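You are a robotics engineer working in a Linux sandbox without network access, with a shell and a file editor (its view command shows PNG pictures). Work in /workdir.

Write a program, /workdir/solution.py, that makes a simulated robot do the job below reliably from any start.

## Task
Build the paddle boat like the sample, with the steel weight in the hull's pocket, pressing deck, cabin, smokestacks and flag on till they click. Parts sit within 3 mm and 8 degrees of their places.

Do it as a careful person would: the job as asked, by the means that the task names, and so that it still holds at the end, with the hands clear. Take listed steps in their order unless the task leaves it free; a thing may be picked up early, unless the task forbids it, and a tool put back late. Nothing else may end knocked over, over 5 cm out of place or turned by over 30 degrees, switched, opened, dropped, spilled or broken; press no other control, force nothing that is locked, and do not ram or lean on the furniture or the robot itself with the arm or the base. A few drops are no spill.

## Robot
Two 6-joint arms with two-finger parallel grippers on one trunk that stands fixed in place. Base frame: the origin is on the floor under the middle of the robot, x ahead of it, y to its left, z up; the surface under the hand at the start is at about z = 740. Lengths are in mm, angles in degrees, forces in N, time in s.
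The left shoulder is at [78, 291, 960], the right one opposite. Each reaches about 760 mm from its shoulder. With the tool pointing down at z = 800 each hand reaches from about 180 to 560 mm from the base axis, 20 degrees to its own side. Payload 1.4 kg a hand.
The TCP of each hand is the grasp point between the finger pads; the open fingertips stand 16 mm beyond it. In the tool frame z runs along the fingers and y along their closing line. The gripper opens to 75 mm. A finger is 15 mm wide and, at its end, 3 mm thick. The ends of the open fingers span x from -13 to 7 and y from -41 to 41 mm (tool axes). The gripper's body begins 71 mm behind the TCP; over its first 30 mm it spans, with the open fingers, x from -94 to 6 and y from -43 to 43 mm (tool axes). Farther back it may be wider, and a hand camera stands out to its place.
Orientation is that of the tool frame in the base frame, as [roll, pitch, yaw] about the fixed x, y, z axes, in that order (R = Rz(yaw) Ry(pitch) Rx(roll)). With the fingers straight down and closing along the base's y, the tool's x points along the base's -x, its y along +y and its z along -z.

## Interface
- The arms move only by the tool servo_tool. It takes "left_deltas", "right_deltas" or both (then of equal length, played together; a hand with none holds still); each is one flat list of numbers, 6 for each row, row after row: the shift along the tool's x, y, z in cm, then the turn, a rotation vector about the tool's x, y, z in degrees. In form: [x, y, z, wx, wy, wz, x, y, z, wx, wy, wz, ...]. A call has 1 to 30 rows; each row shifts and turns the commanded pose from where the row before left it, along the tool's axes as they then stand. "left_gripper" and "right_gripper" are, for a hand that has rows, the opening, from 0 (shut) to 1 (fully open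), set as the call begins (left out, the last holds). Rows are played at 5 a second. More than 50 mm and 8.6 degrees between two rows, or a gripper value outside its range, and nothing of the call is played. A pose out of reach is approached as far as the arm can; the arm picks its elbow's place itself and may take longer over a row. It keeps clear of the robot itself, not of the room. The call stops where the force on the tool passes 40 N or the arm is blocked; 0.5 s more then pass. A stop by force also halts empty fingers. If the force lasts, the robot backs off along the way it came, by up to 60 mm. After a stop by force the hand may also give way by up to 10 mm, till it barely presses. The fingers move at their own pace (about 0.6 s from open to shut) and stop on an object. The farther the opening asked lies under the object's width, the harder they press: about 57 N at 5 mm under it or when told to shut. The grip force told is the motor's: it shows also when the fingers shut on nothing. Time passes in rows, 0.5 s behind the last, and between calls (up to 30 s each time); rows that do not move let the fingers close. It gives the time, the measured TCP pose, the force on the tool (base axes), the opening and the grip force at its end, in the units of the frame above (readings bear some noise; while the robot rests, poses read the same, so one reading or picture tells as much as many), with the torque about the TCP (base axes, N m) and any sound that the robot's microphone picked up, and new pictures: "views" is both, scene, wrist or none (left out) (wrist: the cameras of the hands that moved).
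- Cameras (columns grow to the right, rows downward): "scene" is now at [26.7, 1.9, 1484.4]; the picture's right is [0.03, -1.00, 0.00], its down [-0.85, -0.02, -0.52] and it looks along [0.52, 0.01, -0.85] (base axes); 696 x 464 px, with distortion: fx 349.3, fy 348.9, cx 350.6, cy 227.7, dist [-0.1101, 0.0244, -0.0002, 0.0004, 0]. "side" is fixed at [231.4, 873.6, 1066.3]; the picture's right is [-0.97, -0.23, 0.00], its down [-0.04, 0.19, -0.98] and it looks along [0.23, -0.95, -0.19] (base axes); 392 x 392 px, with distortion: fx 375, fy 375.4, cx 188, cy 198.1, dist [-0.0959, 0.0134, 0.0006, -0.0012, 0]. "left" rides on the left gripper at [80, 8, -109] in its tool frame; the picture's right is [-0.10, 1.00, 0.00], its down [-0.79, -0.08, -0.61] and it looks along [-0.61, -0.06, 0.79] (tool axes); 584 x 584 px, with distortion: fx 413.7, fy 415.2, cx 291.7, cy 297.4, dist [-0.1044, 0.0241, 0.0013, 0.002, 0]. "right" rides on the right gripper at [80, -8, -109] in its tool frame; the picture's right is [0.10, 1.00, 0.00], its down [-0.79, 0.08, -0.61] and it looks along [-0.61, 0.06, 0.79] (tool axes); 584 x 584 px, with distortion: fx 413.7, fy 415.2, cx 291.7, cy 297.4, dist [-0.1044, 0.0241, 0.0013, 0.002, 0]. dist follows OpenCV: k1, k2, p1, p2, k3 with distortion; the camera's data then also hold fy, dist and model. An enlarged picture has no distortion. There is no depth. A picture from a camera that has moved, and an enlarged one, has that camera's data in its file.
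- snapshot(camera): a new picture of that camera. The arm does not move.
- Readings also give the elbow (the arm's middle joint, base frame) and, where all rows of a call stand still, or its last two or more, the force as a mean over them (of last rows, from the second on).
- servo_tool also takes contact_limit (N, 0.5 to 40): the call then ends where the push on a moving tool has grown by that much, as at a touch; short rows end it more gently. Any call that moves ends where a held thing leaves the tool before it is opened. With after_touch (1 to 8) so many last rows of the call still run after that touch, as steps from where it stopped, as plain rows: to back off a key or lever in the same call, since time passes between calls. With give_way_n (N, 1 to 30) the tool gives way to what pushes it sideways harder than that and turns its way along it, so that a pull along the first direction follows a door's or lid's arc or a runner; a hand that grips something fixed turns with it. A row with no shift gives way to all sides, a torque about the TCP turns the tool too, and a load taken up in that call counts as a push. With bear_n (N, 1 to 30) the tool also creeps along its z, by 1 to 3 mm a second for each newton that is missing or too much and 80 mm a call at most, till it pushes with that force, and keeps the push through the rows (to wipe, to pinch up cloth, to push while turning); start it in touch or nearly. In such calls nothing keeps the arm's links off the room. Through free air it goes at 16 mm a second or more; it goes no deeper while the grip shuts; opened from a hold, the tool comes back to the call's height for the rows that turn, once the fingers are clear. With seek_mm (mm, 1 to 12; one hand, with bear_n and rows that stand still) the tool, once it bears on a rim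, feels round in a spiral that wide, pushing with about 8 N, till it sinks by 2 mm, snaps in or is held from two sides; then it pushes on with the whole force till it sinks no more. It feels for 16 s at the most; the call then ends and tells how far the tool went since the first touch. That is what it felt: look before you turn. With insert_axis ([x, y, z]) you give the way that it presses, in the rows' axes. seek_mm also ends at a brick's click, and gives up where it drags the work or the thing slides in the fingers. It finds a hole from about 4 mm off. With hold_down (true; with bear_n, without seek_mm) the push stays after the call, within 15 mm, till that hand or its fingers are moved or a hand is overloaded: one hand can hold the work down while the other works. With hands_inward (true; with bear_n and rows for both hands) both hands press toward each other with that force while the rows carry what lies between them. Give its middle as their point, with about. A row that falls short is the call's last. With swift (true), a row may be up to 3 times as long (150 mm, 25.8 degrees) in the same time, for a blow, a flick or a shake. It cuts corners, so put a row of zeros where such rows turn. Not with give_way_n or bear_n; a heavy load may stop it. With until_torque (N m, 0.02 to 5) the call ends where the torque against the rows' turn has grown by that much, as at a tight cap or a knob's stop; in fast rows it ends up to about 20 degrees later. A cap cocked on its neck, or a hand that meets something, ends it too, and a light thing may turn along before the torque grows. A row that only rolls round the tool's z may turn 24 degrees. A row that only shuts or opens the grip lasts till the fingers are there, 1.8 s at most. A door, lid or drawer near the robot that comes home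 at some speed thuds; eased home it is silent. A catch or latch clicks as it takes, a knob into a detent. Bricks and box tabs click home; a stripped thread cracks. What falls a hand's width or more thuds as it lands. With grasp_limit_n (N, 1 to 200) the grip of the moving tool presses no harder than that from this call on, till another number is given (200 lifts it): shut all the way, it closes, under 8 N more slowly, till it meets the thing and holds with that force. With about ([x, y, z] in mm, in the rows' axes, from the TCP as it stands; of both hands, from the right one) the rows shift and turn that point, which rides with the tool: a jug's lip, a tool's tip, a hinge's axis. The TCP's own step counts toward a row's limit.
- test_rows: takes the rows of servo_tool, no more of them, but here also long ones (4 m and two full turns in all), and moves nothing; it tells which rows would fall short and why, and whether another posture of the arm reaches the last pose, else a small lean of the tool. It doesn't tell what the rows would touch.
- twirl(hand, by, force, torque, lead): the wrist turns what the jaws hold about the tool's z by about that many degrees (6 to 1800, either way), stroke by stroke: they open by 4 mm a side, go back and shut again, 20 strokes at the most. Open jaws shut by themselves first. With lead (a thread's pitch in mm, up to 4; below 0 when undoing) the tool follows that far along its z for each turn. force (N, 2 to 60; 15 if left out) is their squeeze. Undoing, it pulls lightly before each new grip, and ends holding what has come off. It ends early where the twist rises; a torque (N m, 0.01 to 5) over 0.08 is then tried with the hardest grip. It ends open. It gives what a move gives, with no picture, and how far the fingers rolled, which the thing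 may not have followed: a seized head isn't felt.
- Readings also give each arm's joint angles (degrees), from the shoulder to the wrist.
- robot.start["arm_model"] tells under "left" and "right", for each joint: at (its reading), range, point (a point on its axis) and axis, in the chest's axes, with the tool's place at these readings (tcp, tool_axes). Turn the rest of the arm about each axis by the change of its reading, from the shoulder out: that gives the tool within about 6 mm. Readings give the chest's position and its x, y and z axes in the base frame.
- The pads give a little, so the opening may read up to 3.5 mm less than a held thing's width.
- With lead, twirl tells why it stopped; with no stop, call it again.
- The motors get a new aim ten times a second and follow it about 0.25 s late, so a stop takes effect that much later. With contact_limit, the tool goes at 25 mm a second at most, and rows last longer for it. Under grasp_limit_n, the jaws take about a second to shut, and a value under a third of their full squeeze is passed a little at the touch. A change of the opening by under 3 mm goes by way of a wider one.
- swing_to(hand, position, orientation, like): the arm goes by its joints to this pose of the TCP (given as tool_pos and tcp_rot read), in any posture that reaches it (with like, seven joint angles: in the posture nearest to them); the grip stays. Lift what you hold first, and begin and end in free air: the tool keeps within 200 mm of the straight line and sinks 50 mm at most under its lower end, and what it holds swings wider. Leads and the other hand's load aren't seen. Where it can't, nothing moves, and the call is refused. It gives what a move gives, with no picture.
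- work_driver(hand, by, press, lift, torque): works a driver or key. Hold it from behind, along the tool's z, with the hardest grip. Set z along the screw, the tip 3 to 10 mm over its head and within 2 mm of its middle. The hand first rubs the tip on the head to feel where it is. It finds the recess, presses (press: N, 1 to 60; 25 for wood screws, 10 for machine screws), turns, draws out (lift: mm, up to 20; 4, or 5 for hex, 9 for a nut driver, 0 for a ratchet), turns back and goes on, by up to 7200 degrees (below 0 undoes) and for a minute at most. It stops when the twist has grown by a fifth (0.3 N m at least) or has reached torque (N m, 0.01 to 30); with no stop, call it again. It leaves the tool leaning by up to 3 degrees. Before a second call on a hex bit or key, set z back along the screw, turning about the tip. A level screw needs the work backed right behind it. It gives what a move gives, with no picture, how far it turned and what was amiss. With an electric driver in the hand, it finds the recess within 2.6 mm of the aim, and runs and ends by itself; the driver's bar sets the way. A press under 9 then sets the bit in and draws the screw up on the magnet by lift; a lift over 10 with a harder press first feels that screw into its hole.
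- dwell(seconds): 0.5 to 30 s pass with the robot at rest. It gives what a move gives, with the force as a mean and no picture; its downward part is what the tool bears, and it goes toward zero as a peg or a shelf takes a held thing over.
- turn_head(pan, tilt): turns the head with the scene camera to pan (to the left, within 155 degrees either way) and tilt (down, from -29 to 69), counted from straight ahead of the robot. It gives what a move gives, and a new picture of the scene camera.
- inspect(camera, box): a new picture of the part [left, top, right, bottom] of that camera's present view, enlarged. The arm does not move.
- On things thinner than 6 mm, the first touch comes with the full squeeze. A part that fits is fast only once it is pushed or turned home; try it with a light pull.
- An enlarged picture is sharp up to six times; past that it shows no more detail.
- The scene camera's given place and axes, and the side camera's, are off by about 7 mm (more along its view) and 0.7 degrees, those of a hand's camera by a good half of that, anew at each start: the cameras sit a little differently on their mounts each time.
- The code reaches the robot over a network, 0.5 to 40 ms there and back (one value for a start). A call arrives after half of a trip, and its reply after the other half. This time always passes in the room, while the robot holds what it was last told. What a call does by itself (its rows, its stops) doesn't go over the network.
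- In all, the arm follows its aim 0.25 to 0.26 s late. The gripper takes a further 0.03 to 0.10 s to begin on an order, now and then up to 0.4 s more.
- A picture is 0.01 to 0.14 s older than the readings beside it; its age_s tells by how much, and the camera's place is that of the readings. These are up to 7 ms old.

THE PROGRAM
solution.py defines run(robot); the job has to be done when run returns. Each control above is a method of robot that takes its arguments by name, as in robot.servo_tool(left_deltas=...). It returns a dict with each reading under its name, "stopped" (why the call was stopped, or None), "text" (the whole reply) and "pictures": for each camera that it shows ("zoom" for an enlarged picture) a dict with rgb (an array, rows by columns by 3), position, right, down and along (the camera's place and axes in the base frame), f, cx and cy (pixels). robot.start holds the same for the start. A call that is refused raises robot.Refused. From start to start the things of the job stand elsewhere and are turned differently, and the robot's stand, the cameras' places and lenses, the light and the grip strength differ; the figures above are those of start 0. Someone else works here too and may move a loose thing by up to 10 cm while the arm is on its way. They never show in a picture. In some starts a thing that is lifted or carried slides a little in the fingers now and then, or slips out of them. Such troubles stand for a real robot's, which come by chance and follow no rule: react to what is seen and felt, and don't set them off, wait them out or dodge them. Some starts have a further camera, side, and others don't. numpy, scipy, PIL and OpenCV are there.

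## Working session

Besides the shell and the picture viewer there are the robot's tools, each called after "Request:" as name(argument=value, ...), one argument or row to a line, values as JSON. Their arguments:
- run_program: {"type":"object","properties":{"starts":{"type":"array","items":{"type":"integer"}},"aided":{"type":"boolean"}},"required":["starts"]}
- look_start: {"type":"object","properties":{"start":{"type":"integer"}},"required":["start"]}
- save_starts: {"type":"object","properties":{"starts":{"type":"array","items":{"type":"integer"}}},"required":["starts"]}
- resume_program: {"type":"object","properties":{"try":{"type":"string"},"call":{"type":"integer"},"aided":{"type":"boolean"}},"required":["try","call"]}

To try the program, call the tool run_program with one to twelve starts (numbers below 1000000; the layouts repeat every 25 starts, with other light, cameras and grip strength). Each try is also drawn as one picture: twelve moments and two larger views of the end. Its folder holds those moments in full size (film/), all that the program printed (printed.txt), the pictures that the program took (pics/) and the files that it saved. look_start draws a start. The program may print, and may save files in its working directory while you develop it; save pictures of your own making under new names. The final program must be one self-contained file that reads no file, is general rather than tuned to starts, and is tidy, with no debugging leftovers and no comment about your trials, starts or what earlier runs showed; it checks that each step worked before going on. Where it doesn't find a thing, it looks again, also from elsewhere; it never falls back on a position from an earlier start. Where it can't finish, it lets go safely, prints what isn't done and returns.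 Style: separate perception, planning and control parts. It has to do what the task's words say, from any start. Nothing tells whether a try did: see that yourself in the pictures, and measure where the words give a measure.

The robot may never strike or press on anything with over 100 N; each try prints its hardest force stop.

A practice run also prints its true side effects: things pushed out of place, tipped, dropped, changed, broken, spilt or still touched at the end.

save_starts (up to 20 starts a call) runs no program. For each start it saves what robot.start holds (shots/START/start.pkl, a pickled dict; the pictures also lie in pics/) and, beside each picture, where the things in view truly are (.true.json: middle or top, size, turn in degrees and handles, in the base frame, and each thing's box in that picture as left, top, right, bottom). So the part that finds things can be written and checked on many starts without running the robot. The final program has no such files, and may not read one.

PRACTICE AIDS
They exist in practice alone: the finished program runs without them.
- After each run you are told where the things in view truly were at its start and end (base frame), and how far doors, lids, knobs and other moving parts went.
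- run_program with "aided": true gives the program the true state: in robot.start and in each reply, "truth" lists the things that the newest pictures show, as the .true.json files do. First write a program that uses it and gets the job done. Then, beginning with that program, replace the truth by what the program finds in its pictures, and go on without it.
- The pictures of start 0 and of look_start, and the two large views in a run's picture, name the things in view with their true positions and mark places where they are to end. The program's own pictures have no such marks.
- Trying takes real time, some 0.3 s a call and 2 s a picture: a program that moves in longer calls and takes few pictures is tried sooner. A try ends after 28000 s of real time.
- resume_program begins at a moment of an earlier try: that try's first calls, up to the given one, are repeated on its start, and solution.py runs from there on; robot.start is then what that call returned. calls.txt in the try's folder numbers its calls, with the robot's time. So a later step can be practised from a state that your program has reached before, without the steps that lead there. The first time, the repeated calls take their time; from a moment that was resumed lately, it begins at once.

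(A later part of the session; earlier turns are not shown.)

View /workdir/v/end402.png

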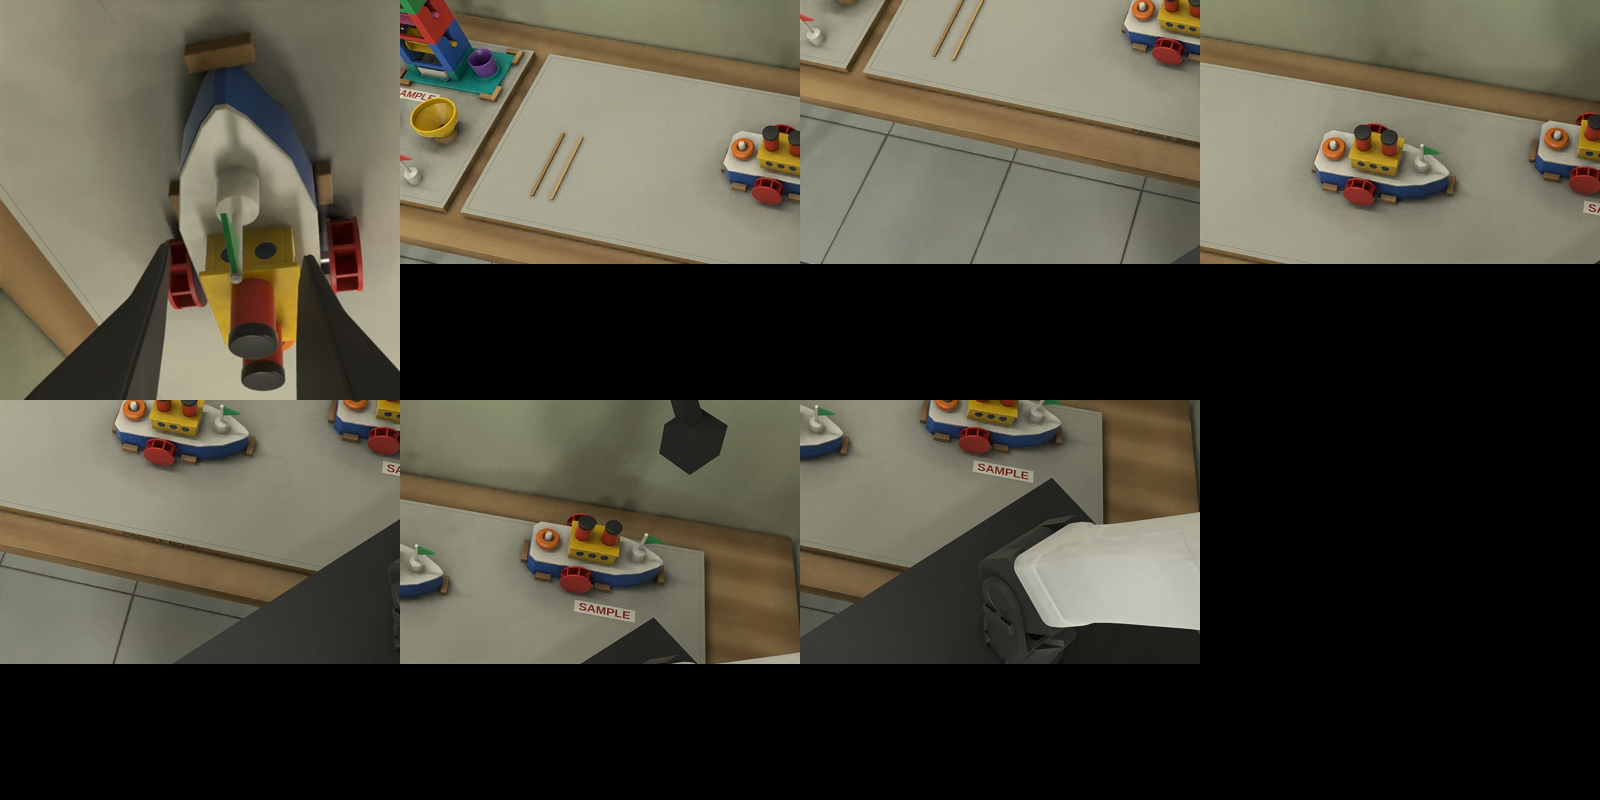

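View /workdir/runs/066_start394/film.png

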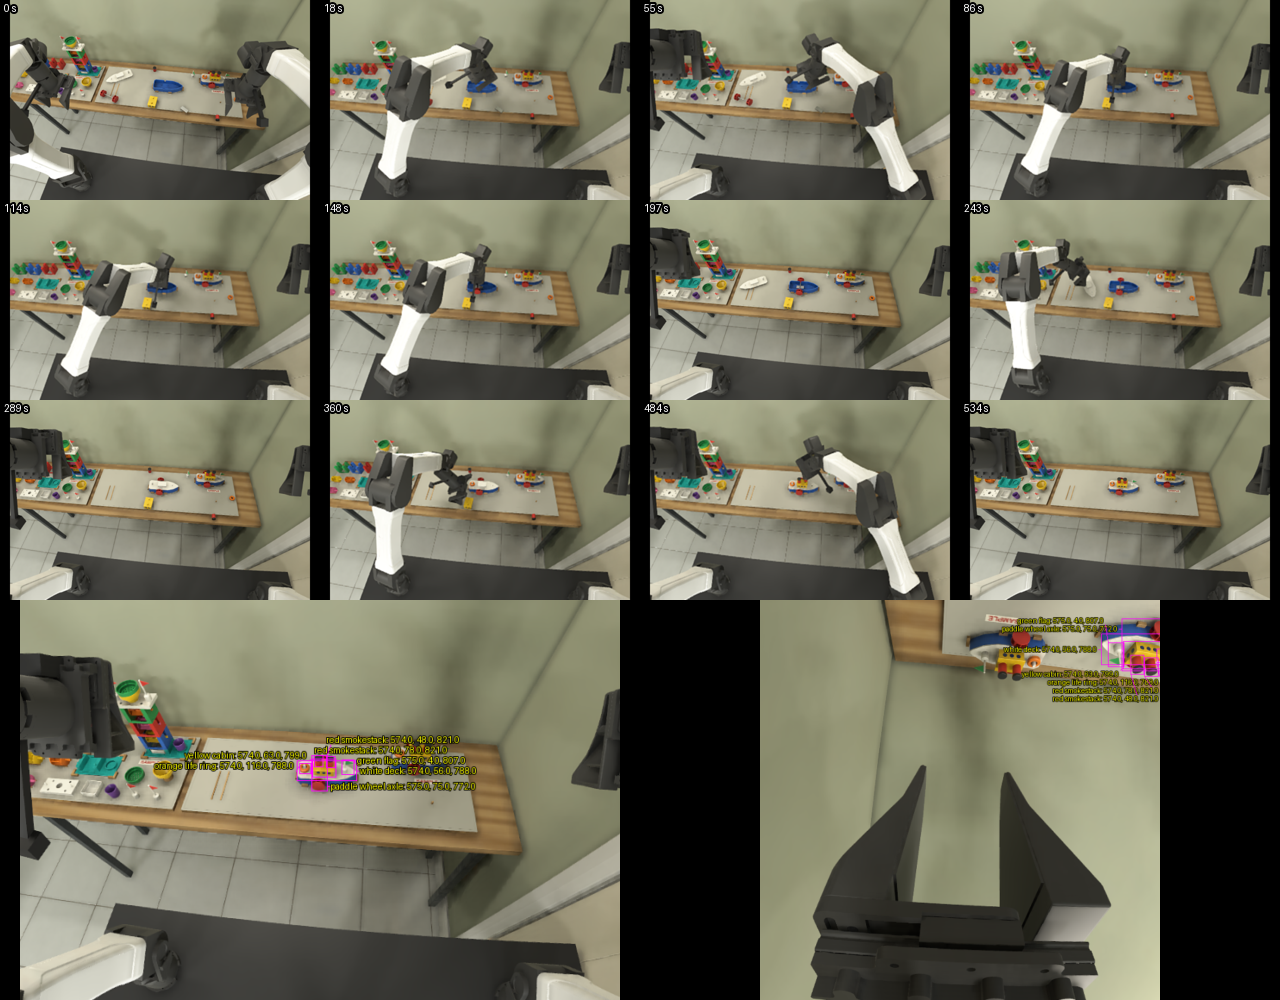

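Request:
run_program(
  starts=[410,411,412,413,414,415,416,417,418,419,420,421],
)

```text
start 410: the program ran to its end; ended at 395 s after 282 calls; force stops 0; side effects: none; picture: runs/068_start410/film.png
truly, at the start (base frame, mm): steel weight middle [572.0, 122.0, 757.0], turned 119.0 degrees; paddle wheel axle middle [357.0, 326.0, 770.0], turned 176.0 degrees; orange life ring middle [459.0, -270.0, 757.0], turned 150.0 degrees; white deck middle [494.0, 246.0, 764.0], turned -24.0 degrees; yellow cabin middle [625.0, 225.0, 756.0], turned -89.0 degrees; red smokestack middle [415.0, 50.0, 765.0], turned 141.0 degrees; red smokestack middle [343.0, 151.0, 765.0], turned -168.0 degrees; green flag middle [552.0, -38.0, 775.0], turned 120.0 degrees; sample boat middle [545.0, -193.0, 793.0], turned -90.0 degrees; boat work board middle [468.0, 50.0, 750.0], turned -90.0 degrees; blue hull middle [475.0, 56.0, 766.0], turned -90.0 degrees; red pennant middle [370.0, 495.0, 782.0], turned -90.0 degrees; yellow hopper middle [440.0, 498.0, 773.0], turned -90.0 degrees
truly, at the end (base frame, mm): steel weight middle [474.0, 74.0, 761.0], turned 90.0 degrees; paddle wheel axle middle [474.0, 75.0, 772.0], turned 90.0 degrees; orange life ring middle [474.0, 115.0, 788.0], turned -144.0 degrees; white deck middle [474.0, 56.0, 788.0], turned -90.0 degrees; yellow cabin middle [474.0, 63.0, 799.0], turned -90.0 degrees; red smokestack middle [474.0, 78.0, 821.0], turned 146.0 degrees; red smokestack middle [474.0, 48.0, 821.0], turned 163.0 degrees; green flag middle [474.0, 4.0, 807.0], turned -89.0 degrees; red pennant middle [370.0, 495.0, 782.0], turned -90.0 degrees
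The boat is built.

start 411: the program ran to its end; ended at 653 s after 461 calls; force stops 0; side effects: none; picture: runs/068_start411/film.png
truly, at the start (base frame, mm): steel weight middle [371.0, 95.0, 752.0], turned 46.0 degrees; paddle wheel axle middle [623.0, 25.0, 765.0], turned -103.0 degrees; orange life ring middle [463.0, -109.0, 757.0], turned -9.0 degrees; white deck middle [595.0, 149.0, 764.0], turned 78.0 degrees; yellow cabin middle [457.0, 166.0, 768.0], turned -130.0 degrees; red smokestack middle [422.0, 0.0, 765.0], turned 53.0 degrees; red smokestack middle [507.0, -302.0, 765.0], turned -121.0 degrees; green flag middle [514.0, -387.0, 775.0], turned -17.0 degrees; boat work board middle [518.0, -50.0, 750.0], turned -90.0 degrees; blue hull middle [525.0, -44.0, 766.0], turned -90.0 degrees; red pennant middle [420.0, 395.0, 782.0], turned -90.0 degrees; yellow hopper middle [490.0, 398.0, 773.0], turned -90.0 degrees; sample boat middle [595.0, -293.0, 793.0], turned -90.0 degrees; red pennant middle [420.0, 458.0, 782.0], turned -90.0 degrees; sample mill middle [593.0, 439.0, 878.0], turned -90.0 degrees; green sieve middle [482.0, 493.0, 760.0], turned -90.0 degrees
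truly, at the end (base frame, mm): steel weight middle [524.0, -25.0, 761.0], turned -90.0 degrees; paddle wheel axle middle [523.0, -26.0, 772.0], turned -90.0 degrees; orange life ring middle [524.0, 15.0, 788.0], turned -11.0 degrees; white deck middle [524.0, -44.0, 788.0], turned -90.0 degrees; yellow cabin middle [524.0, -37.0, 799.0], turned -90.0 degrees; red smokestack middle [524.0, -22.0, 821.0], turned 38.0 degrees; red smokestack middle [524.0, -52.0, 821.0], turned -60.0 degrees; green flag middle [524.0, -96.0, 807.0], turned -89.0 degrees; red pennant middle [420.0, 395.0, 782.0], turned -90.0 degrees; red pennant middle [420.0, 458.0, 782.0], turned -90.0 degrees
Setback: the steel weight lies otherwise than planned.
Setback: the steel weight does not go in.
Setback: the paddle wheel axle is not where it was.
The boat is built.

start 412: the program ran to its end; ended at 459 s after 325 calls; force stops 0; side effects: none; picture: runs/068_start412/film.png
truly, at the start (base frame, mm): steel weight middle [424.0, 325.0, 752.0], turned -166.0 degrees; paddle wheel axle middle [595.0, 370.0, 770.0], turned -118.0 degrees; orange life ring middle [426.0, -24.0, 751.0], turned 138.0 degrees; white deck middle [702.0, 294.0, 762.0], turned -85.0 degrees; yellow cabin middle [459.0, 60.0, 768.0], turned 102.0 degrees; red smokestack middle [516.0, 106.0, 765.0], turned 71.0 degrees; red smokestack middle [513.0, -300.0, 765.0], turned -16.0 degrees; green flag middle [558.0, -283.0, 775.0], turned 174.0 degrees; red pennant middle [470.0, 495.0, 782.0], turned -90.0 degrees; red pennant middle [470.0, 558.0, 782.0], turned -90.0 degrees; purple pail middle [472.0, 632.0, 766.0], turned -90.0 degrees; yellow hopper middle [540.0, 498.0, 773.0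], turned -90.0 degrees; green sieve middle [532.0, 593.0, 760.0], turned -90.0 degrees; boat work board middle [568.0, 50.0, 750.0], turned -90.0 degrees; blue hull middle [575.0, 56.0, 766.0], turned -90.0 degrees; white catch pan middle [480.0, 705.0, 760.0], turned -2.0 degrees
truly, at the end (base frame, mm): steel weight middle [574.0, 77.0, 761.0], turned 90.0 degrees; paddle wheel axle middle [574.0, 76.0, 772.0], turned -90.0 degrees; orange life ring middle [575.0, 116.0, 788.0], turned -97.0 degrees; white deck middle [574.0, 57.0, 788.0], turned -90.0 degrees; yellow cabin middle [574.0, 64.0, 799.0], turned 90.0 degrees; red smokestack middle [574.0, 79.0, 821.0], turned 57.0 degrees; red smokestack middle [574.0, 49.0, 821.0], turned 35.0 degrees; green flag middle [575.0, 5.0, 807.0], turned -89.0 degrees
The boat is built.

start 413: the program ran to its end; ended at 405 s after 285 calls; force stops 0; side effects: none; picture: runs/068_start413/film.png
truly, at the start (base frame, mm): steel weight middle [515.0, -70.0, 745.0], turned 43.0 degrees; paddle wheel axle middle [699.0, -81.0, 770.0], turned 31.0 degrees; orange life ring middle [190.0, -546.0, 757.0], turned 0.0 degrees; white deck middle [669.0, -303.0, 764.0], turned 19.0 degrees; yellow cabin middle [446.0, -196.0, 768.0], turned -3.0 degrees; red smokestack middle [176.0, -460.0, 765.0], turned -74.0 degrees; red smokestack middle [361.0, -303.0, 765.0], turned -111.0 degrees; green flag middle [241.0, -388.0, 775.0], turned 89.0 degrees; sample boat middle [355.0, -557.0, 793.0], turned -135.0 degrees; boat work board middle [472.0, -330.0, 750.0], turned -135.0 degrees; blue hull middle [482.0, -331.0, 766.0], turned -135.0 degrees
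truly, at the end (base frame, mm): steel weight middle [495.0, -317.0, 761.0], turned 45.0 degrees; paddle wheel axle middle [495.0, -318.0, 772.0], turned -135.0 degrees; orange life ring middle [523.0, -289.0, 788.0], turned 56.0 degrees; white deck middle [482.0, -332.0, 788.0], turned -135.0 degrees; yellow cabin middle [487.0, -327.0, 799.0], turned 45.0 degrees; red smokestack middle [476.0, -337.0, 821.0], turned 61.0 degrees; red smokestack middle [497.0, -316.0, 821.0], turned -115.0 degrees; green flag middle [445.0, -368.0, 807.0], turned -135.0 degrees
The boat is built.

start 414: the program ran to its end; ended at 337 s after 239 calls; force stops 0; side effects: none; picture: runs/068_start414/film.png
truly, at the start (base frame, mm): steel weight middle [416.0, 166.0, 757.0], turned 32.0 degrees; paddle wheel axle middle [643.0, 93.0, 765.0], turned 88.0 degrees; orange life ring middle [438.0, 16.0, 757.0], turned -117.0 degrees; white deck middle [599.0, 235.0, 764.0], turned -31.0 degrees; yellow cabin middle [392.0, 280.0, 768.0], turned 85.0 degrees; red smokestack middle [420.0, 87.0, 765.0], turned -84.0 degrees; red smokestack middle [459.0, -51.0, 765.0], turned -33.0 degrees; green flag middle [441.0, -295.0, 775.0], turned -152.0 degrees; blue hull middle [525.0, 56.0, 766.0], turned -90.0 degrees; boat work board middle [518.0, 50.0, 750.0], turned -90.0 degrees; sample boat middle [595.0, -193.0, 793.0], turned -90.0 degrees; red pennant middle [420.0, 495.0, 782.0], turned -90.0 degrees
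truly, at the end (base frame, mm): steel weight middle [524.0, 75.0, 761.0], turned -90.0 degrees; paddle wheel axle middle [525.0, 75.0, 772.0], turned -90.0 degrees; orange life ring middle [523.0, 116.0, 788.0], turned -131.0 degrees; white deck middle [524.0, 56.0, 788.0], turned -90.0 degrees; yellow cabin middle [524.0, 63.0, 799.0], turned 90.0 degrees; red smokestack middle [524.0, 78.0, 821.0], turned -83.0 degrees; red smokestack middle [524.0, 48.0, 821.0], turned -47.0 degrees; green flag middle [525.0, 4.0, 807.0], turned -88.0 degrees
The boat is built.

start 415: the program ran to its end; ended at 432 s after 315 calls; force stops 0; side effects: none; picture: runs/068_start415/film.png
truly, at the start (base frame, mm): steel weight middle [655.0, -16.0, 757.0], turned -38.0 degrees; paddle wheel axle middle [487.0, -193.0, 770.0], turned -11.0 degrees; orange life ring middle [218.0, -553.0, 757.0], turned 1.0 degrees; white deck middle [702.0, -275.0, 764.0], turned 52.0 degrees; yellow cabin middle [735.0, -105.0, 768.0], turned -13.0 degrees; red smokestack middle [243.0, -412.0, 765.0], turned 89.0 degrees; red smokestack middle [395.0, -247.0, 765.0], turned 28.0 degrees; green flag middle [341.0, -304.0, 775.0], turned 28.0 degrees; blue hull middle [482.0, -331.0, 766.0], turned -135.0 degrees; boat work board middle [472.0, -331.0, 750.0], turned -135.0 degrees; sample boat middle [355.0, -557.0, 793.0], turned -135.0 degrees
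truly, at the end (base frame, mm): steel weight middle [495.0, -317.0, 761.0], turned -135.0 degrees; paddle wheel axle middle [493.0, -317.0, 772.0], turned -135.0 degrees; orange life ring middle [522.0, -289.0, 788.0], turned 111.0 degrees; white deck middle [481.0, -331.0, 788.0], turned -135.0 degrees; yellow cabin middle [486.0, -326.0, 799.0], turned 45.0 degrees; red smokestack middle [476.0, -337.0, 821.0], turned 165.0 degrees; red smokestack middle [497.0, -315.0, 821.0], turned 13.0 degrees; green flag middle [445.0, -368.0, 807.0], turned -134.0 degrees
The boat is built.

start 416: the program ran to its end; ended at 432 s after 298 calls; force stops 0; side effects: none; picture: runs/068_start416/film.png
truly, at the start (base frame, mm): steel weight middle [421.0, 13.0, 749.0], turned -105.0 degrees; paddle wheel axle middle [478.0, 60.0, 770.0], turned 179.0 degrees; orange life ring middle [504.0, -60.0, 757.0], turned 13.0 degrees; white deck middle [659.0, 97.0, 764.0], turned -83.0 degrees; yellow cabin middle [472.0, 309.0, 768.0], turned 173.0 degrees; red smokestack middle [462.0, -337.0, 765.0], turned 108.0 degrees; red smokestack middle [464.0, -250.0, 765.0], turned 77.0 degrees; green flag middle [540.0, -205.0, 775.0], turned -164.0 degrees; blue hull middle [575.0, -44.0, 766.0], turned -90.0 degrees; boat work board middle [568.0, -50.0, 750.0], turned -90.0 degrees; red pennant middle [470.0, 395.0, 782.0], turned -90.0 degrees; yellow hopper middle [540.0, 398.0, 773.0], turned -90.0 degrees; door middle [-150.0, -572.0, 999.0], turned to 0.0 degrees (shut 0.0, open 100.0); red pennant middle [470.0, 458.0, 782.0], turned -90.0 degrees
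truly, at the end (base frame, mm): steel weight middle [575.0, -23.0, 761.0], turned -90.0 degrees; paddle wheel axle middle [575.0, -25.0, 772.0], turned 90.0 degrees; orange life ring middle [575.0, 17.0, 788.0], turned -19.0 degrees; white deck middle [574.0, -43.0, 788.0], turned -90.0 degrees; yellow cabin middle [574.0, -36.0, 799.0], turned 90.0 degrees; red smokestack middle [574.0, -51.0, 821.0], turned 178.0 degrees; red smokestack middle [574.0, -21.0, 821.0], turned 104.0 degrees; green flag middle [574.0, -95.0, 807.0], turned -91.0 degrees
truly, parts that move: door turns from 0 (shut) to 100 (open) degrees: 0 at the start, 0 to 0 on the way, 0 at the end
The boat is built.

start 417: the program ran to its end; ended at 547 s after 373 calls; force stops 0; side effects: none; picture: runs/068_start417/film.png
truly, at the start (base frame, mm): steel weight middle [497.0, 50.0, 757.0], turned 36.0 degrees; paddle wheel axle middle [552.0, 264.0, 770.0], turned 65.0 degrees; orange life ring middle [541.0, -199.0, 757.0], turned 75.0 degrees; white deck middle [695.0, 236.0, 764.0], turned -93.0 degrees; yellow cabin middle [478.0, 163.0, 765.0], turned 64.0 degrees; red smokestack middle [526.0, -317.0, 765.0], turned 63.0 degrees; red smokestack middle [617.0, -120.0, 765.0], turned -125.0 degrees; green flag middle [587.0, -312.0, 775.0], turned 30.0 degrees; red pennant middle [520.0, 445.0, 782.0], turned -90.0 degrees; red pennant middle [520.0, 508.0, 782.0], turned -90.0 degrees; purple pail middle [522.0, 582.0, 766.0], turned -90.0 degrees; yellow hopper middle [590.0, 448.0, 773.0], turned -90.0 degrees; green sieve middle [582.0, 543.0, 760.0], turned -90.0 degrees; white catch pan middle [530.0, 655.0, 760.0], turned -2.0 degrees; boat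 work board middle [618.0, 0.0, 750.0], turned -90.0 degrees; blue hull middle [625.0, 6.0, 766.0], turned -90.0 degrees
truly, at the end (base frame, mm): steel weight middle [624.0, 24.0, 761.0], turned 90.0 degrees; paddle wheel axle middle [625.0, 25.0, 772.0], turned 89.0 degrees; orange life ring middle [623.0, 65.0, 788.0], turned 100.0 degrees; white deck middle [624.0, 6.0, 788.0], turned -90.0 degrees; yellow cabin middle [624.0, 13.0, 799.0], turned 90.0 degrees; red smokestack middle [624.0, -2.0, 821.0], turned 111.0 degrees; red smokestack middle [624.0, 28.0, 821.0], turned -110.0 degrees; green flag middle [624.0, -46.0, 807.0], turned -89.0 degrees
The boat is built.

start 418: the program ran to its end; ended at 458 s after 325 calls; force stops 0; side effects: none; picture: runs/068_start418/film.png
truly, at the start (base frame, mm): steel weight middle [319.0, 66.0, 749.0], turned 78.0 degrees; paddle wheel axle middle [351.0, 341.0, 765.0], turned -90.0 degrees; orange life ring middle [540.0, -4.0, 757.0], turned 158.0 degrees; white deck middle [610.0, 152.0, 760.0], turned -91.0 degrees; yellow cabin middle [552.0, 327.0, 768.0], turned 168.0 degrees; red smokestack middle [380.0, -17.0, 765.0], turned 50.0 degrees; red smokestack middle [414.0, -331.0, 765.0], turned -73.0 degrees; green flag middle [332.0, -300.0, 763.0], turned 35.0 degrees; boat work board middle [468.0, 0.0, 750.0], turned -90.0 degrees; blue hull middle [475.0, 6.0, 766.0], turned -90.0 degrees; sample boat middle [545.0, -243.0, 793.0], turned -90.0 degrees; red pennant middle [370.0, 445.0, 782.0], turned -90.0 degrees; yellow hopper middle [440.0, 448.0, 773.0], turned -90.0 degrees
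truly, at the end (base frame, mm): steel weight middle [474.0, 26.0, 761.0], turned 90.0 degrees; paddle wheel axle middle [475.0, 26.0, 772.0], turned -90.0 degrees; orange life ring middle [475.0, 66.0, 788.0], turned 146.0 degrees; white deck middle [475.0, 7.0, 788.0], turned -90.0 degrees; yellow cabin middle [475.0, 14.0, 799.0], turned 90.0 degrees; red smokestack middle [475.0, 29.0, 821.0], turned 62.0 degrees; red smokestack middle [474.0, -1.0, 821.0], turned -17.0 degrees; green flag middle [475.0, -45.0, 807.0], turned -90.0 degrees; red pennant middle [370.0, 445.0, 782.0], turned -90.0 degrees; yellow hopper middle [440.0, 448.0, 773.0], turned -90.0 degrees
The boat is built.

start 419: the program ran to its end; ended at 525 s after 365 calls; force stops 0; side effects: none; picture: runs/068_start419/film.png
truly, at the start (base frame, mm): steel weight middle [448.0, -39.0, 757.0], turned -125.0 degrees; paddle wheel axle middle [473.0, 351.0, 770.0], turned -19.0 degrees; orange life ring middle [540.0, -305.0, 757.0], turned -99.0 degrees; white deck middle [617.0, 341.0, 764.0], turned 123.0 degrees; yellow cabin middle [469.0, 122.0, 768.0], turned 175.0 degrees; red smokestack middle [689.0, 146.0, 765.0], turned 142.0 degrees; red smokestack middle [426.0, -202.0, 749.0], turned -92.0 degrees; green flag middle [666.0, -74.0, 775.0], turned -153.0 degrees; red pennant middle [470.0, 495.0, 782.0], turned -90.0 degrees; red pennant middle [470.0, 558.0, 782.0], turned -90.0 degrees; yellow hopper middle [540.0, 498.0, 773.0], turned -90.0 degrees; purple pail middle [472.0, 632.0, 766.0], turned -90.0 degrees; sample boat middle [645.0, -193.0, 793.0], turned -90.0 degrees; green sieve middle [532.0, 593.0, 760.0], turned -90.0 degrees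; sample mill middle [643.0, 539.0, 878.0], turned -90.0 degrees; white catch pan middle [480.0, 705.0, 760.0], turned -2.0 degrees
truly, at the end (base frame, mm): steel weight middle [574.0, 75.0, 761.0], turned -90.0 degrees; paddle wheel axle middle [575.0, 74.0, 772.0], turned -90.0 degrees; orange life ring middle [573.0, 115.0, 788.0], turned -39.0 degrees; white deck middle [574.0, 56.0, 788.0], turned -90.0 degrees; yellow cabin middle [574.0, 63.0, 799.0], turned -90.0 degrees; red smokestack middle [574.0, 78.0, 821.0], turned 141.0 degrees; red smokestack middle [574.0, 48.0, 821.0], turned -162.0 degrees; green flag middle [574.0, 4.0, 807.0], turned -89.0 degrees
Setback: stopped in row 9 (left hand): the held thing left the tool; the commanded pose is now the measured one.
The boat is built.

start 420: the program ran to its end; ended at 337 s after 234 calls; force stops 0; side effects: none; picture: runs/068_start420/film.png
truly, at the start (base frame, mm): steel weight middle [319.0, 158.0, 745.0], turned 114.0 degrees; paddle wheel axle middle [467.0, 244.0, 770.0], turned -27.0 degrees; orange life ring middle [558.0, -71.0, 757.0], turned 96.0 degrees; white deck middle [557.0, 166.0, 764.0], turned -95.0 degrees; yellow cabin middle [463.0, 82.0, 768.0], turned 0.0 degrees; red smokestack middle [356.0, -153.0, 765.0], turned 11.0 degrees; red smokestack middle [378.0, -368.0, 765.0], turned 3.0 degrees; green flag middle [317.0, -257.0, 763.0], turned 173.0 degrees; red pennant middle [370.0, 458.0, 782.0], turned -90.0 degrees; red pennant middle [370.0, 395.0, 782.0], turned -90.0 degrees; purple pail middle [372.0, 532.0, 766.0], turned -90.0 degrees; yellow hopper middle [440.0, 398.0, 773.0], turned -90.0 degrees; green sieve middle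 [432.0, 493.0, 760.0], turned -90.0 degrees; white catch pan middle [380.0, 605.0, 760.0], turned -2.0 degrees; sample mill middle [543.0, 439.0, 878.0], turned -90.0 degrees; blue hull middle [475.0, -44.0, 766.0], turned -90.0 degrees
truly, at the end (base frame, mm): steel weight middle [474.0, -26.0, 761.0], turned 90.0 degrees; paddle wheel axle middle [474.0, -24.0, 772.0], turned -90.0 degrees; orange life ring middle [475.0, 15.0, 788.0], turned 81.0 degrees; white deck middle [475.0, -44.0, 788.0], turned -90.0 degrees; yellow cabin middle [475.0, -37.0, 799.0], turned -90.0 degrees; red smokestack middle [475.0, -22.0, 821.0], turned 12.0 degrees; red smokestack middle [475.0, -52.0, 821.0], turned 78.0 degrees; green flag middle [475.0, -96.0, 807.0], turned -90.0 degrees; red pennant middle [370.0, 395.0, 782.0], turned -90.0 degrees; yellow hopper middle [440.0, 398.0, 773.0], turned -90.0 degrees; sample mill middle [543.0, 439.0, 878.0], turned -90.0 degrees; red pennant middle [370.0, 458.0, 782.0], turned -90.0 degrees
The boat is built.

start 421: the program ran to its end; ended at 404 s after 266 calls; force stops 0; side effects: none; picture: runs/068_start421/film.png
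truly, at the start (base frame, mm): steel weight middle [637.0, 73.0, 757.0], turned 40.0 degrees; paddle wheel axle middle [475.0, 41.0, 770.0], turned 170.0 degrees; orange life ring middle [569.0, -277.0, 757.0], turned -19.0 degrees; white deck middle [622.0, 159.0, 764.0], turned -160.0 degrees; yellow cabin middle [455.0, 236.0, 768.0], turned 46.0 degrees; red smokestack middle [488.0, -39.0, 765.0], turned -113.0 degrees; red smokestack middle [476.0, -164.0, 765.0], turned 123.0 degrees; green flag middle [481.0, -339.0, 775.0], turned 52.0 degrees; red pennant middle [470.0, 458.0, 782.0], turned -90.0 degrees; red pennant middle [470.0, 395.0, 782.0], turned -90.0 degrees; purple pail middle [472.0, 532.0, 766.0], turned -90.0 degrees; white catch pan middle [480.0, 605.0, 760.0], turned -2.0 degrees; yellow hopper middle [540.0, 398.0, 773.0], turned -90.0 degrees; green sieve middle [532.0, 493.0, 760.0], turned -90.0 degrees; blue hull middle [575.0, -44.0, 766.0], turned -90.0 degrees; boat work board middle [568.0, -50.0, 750.0], turned -90.0 degrees
truly, at the end (base frame, mm): steel weight middle [574.0, -23.0, 761.0], turned 90.0 degrees; paddle wheel axle middle [574.0, -24.0, 772.0], turned 90.0 degrees; orange life ring middle [573.0, 16.0, 788.0], turned 23.0 degrees; white deck middle [574.0, -43.0, 788.0], turned -90.0 degrees; yellow cabin middle [574.0, -36.0, 799.0], turned 90.0 degrees; red smokestack middle [574.0, -21.0, 821.0], turned -115.0 degrees; red smokestack middle [574.0, -51.0, 821.0], turned 170.0 degrees; green flag middle [574.0, -95.0, 807.0], turned -90.0 degrees
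The boat is built.
```

```bash
cd /workdir; cat runs/06[678]_start*/printed.txt | sort | uniq -c; for r in 066_start394 068_start419; do echo $r; grep -n -v -E "servo_tool$|inspect$" runs/$r/calls.txt | head -20 | cut -c1-140; done; cmp solution.py runs/068_start419/solution.py && echo unchanged
```

```text
      2 Setback: stopped in row 9 (left hand): the held thing left the tool; the commanded pose is now the measured one.
      1 Setback: the cabin is not where it was.
      2 Setback: the deck is not where it was.
      2 Setback: the life ring is not where it was.
      1 Setback: the life ring lies otherwise than planned.
      1 Setback: the paddle wheel axle is not where it was.
      3 Setback: the steel weight does not go in.
      1 Setback: the steel weight is not where it was.
      3 Setback: the steel weight lies otherwise than planned.
     36 The boat is built.
066_start394
2:2 3.3 s swing_to
4:4 6.4 s swing_to
5:5 7.5 s turn_head
6:6 9.1 s turn_head
14:14 17.8 s snapshot
16:16 23.4 s snapshot
19:19 32.1 s snapshot
22:22 42.0 s snapshot
25:25 50.3 s snapshot
27:27 54.5 s snapshot
97:97 167.9 s turn_head
116:116 195.5 s swing_to
117:117 196.2 s swing_to
118:118 197.3 s turn_head
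125:125 206.2 s turn_head
180:180 289.5 s turn_head
281:281 433.2 s turn_head
353:353 533.9 s turn_head
068_start419
2:2 3.1 s swing_to
4:4 6.2 s swing_to
5:5 7.4 s turn_head
6:6 8.7 s turn_head
14:14 16.2 s snapshot
16:16 21.7 s snapshot
19:19 30.3 s snapshot
22:22 39.9 s snapshot
25:25 48.2 s snapshot
28:28 56.8 s snapshot
102:102 168.6 s turn_head
120:120 193.1 s swing_to
121:121 193.8 s swing_to
122:122 194.9 s turn_head
129:129 200.3 s turn_head
177:177 271.3 s turn_head
281:281 416.9 s turn_head
359:359 524.7 s turn_head
unchanged
```

View /workdir/runs/068_start419/film.png

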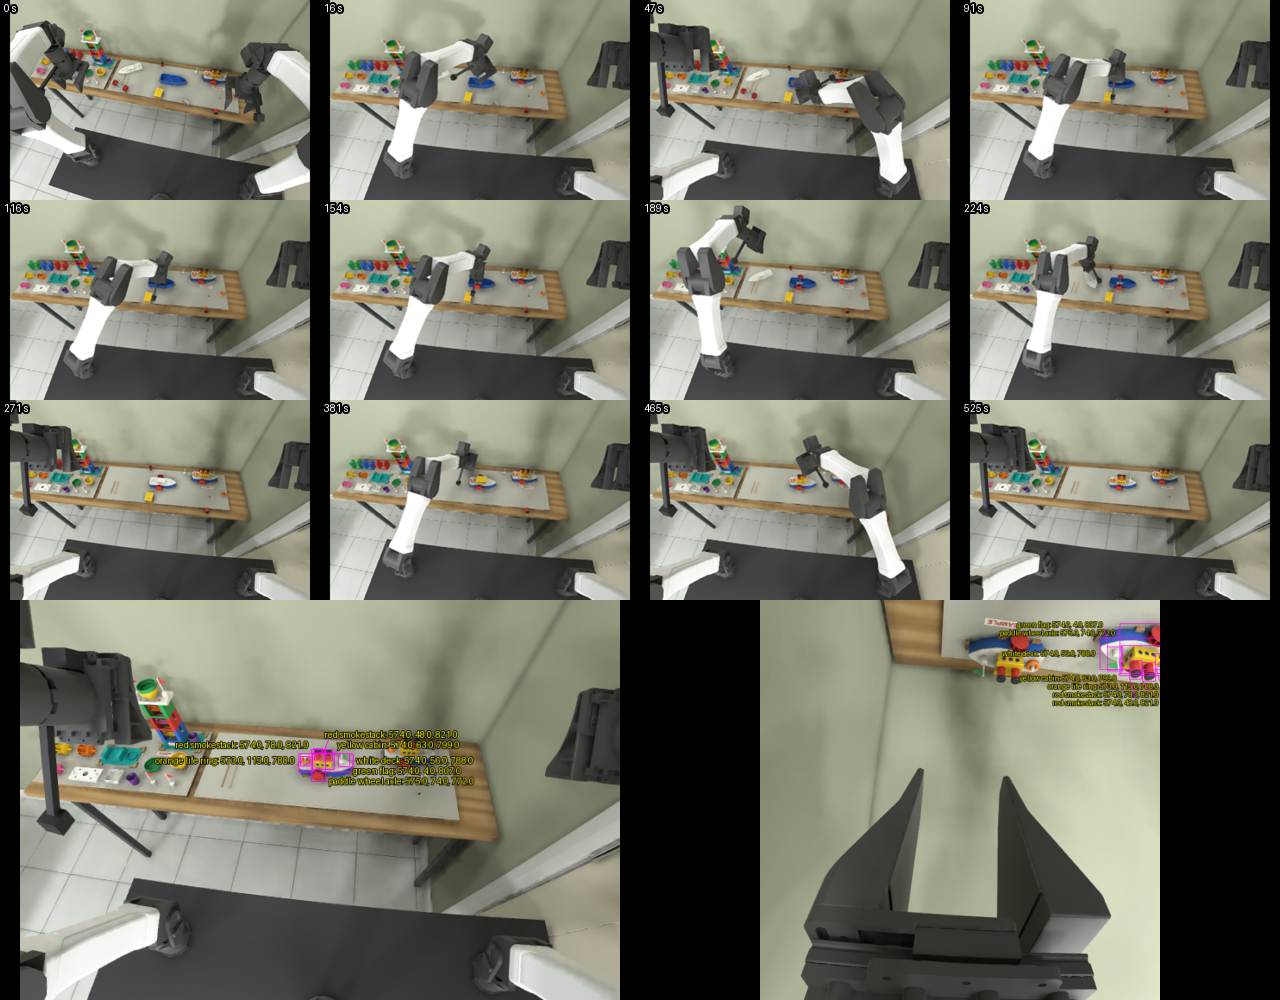

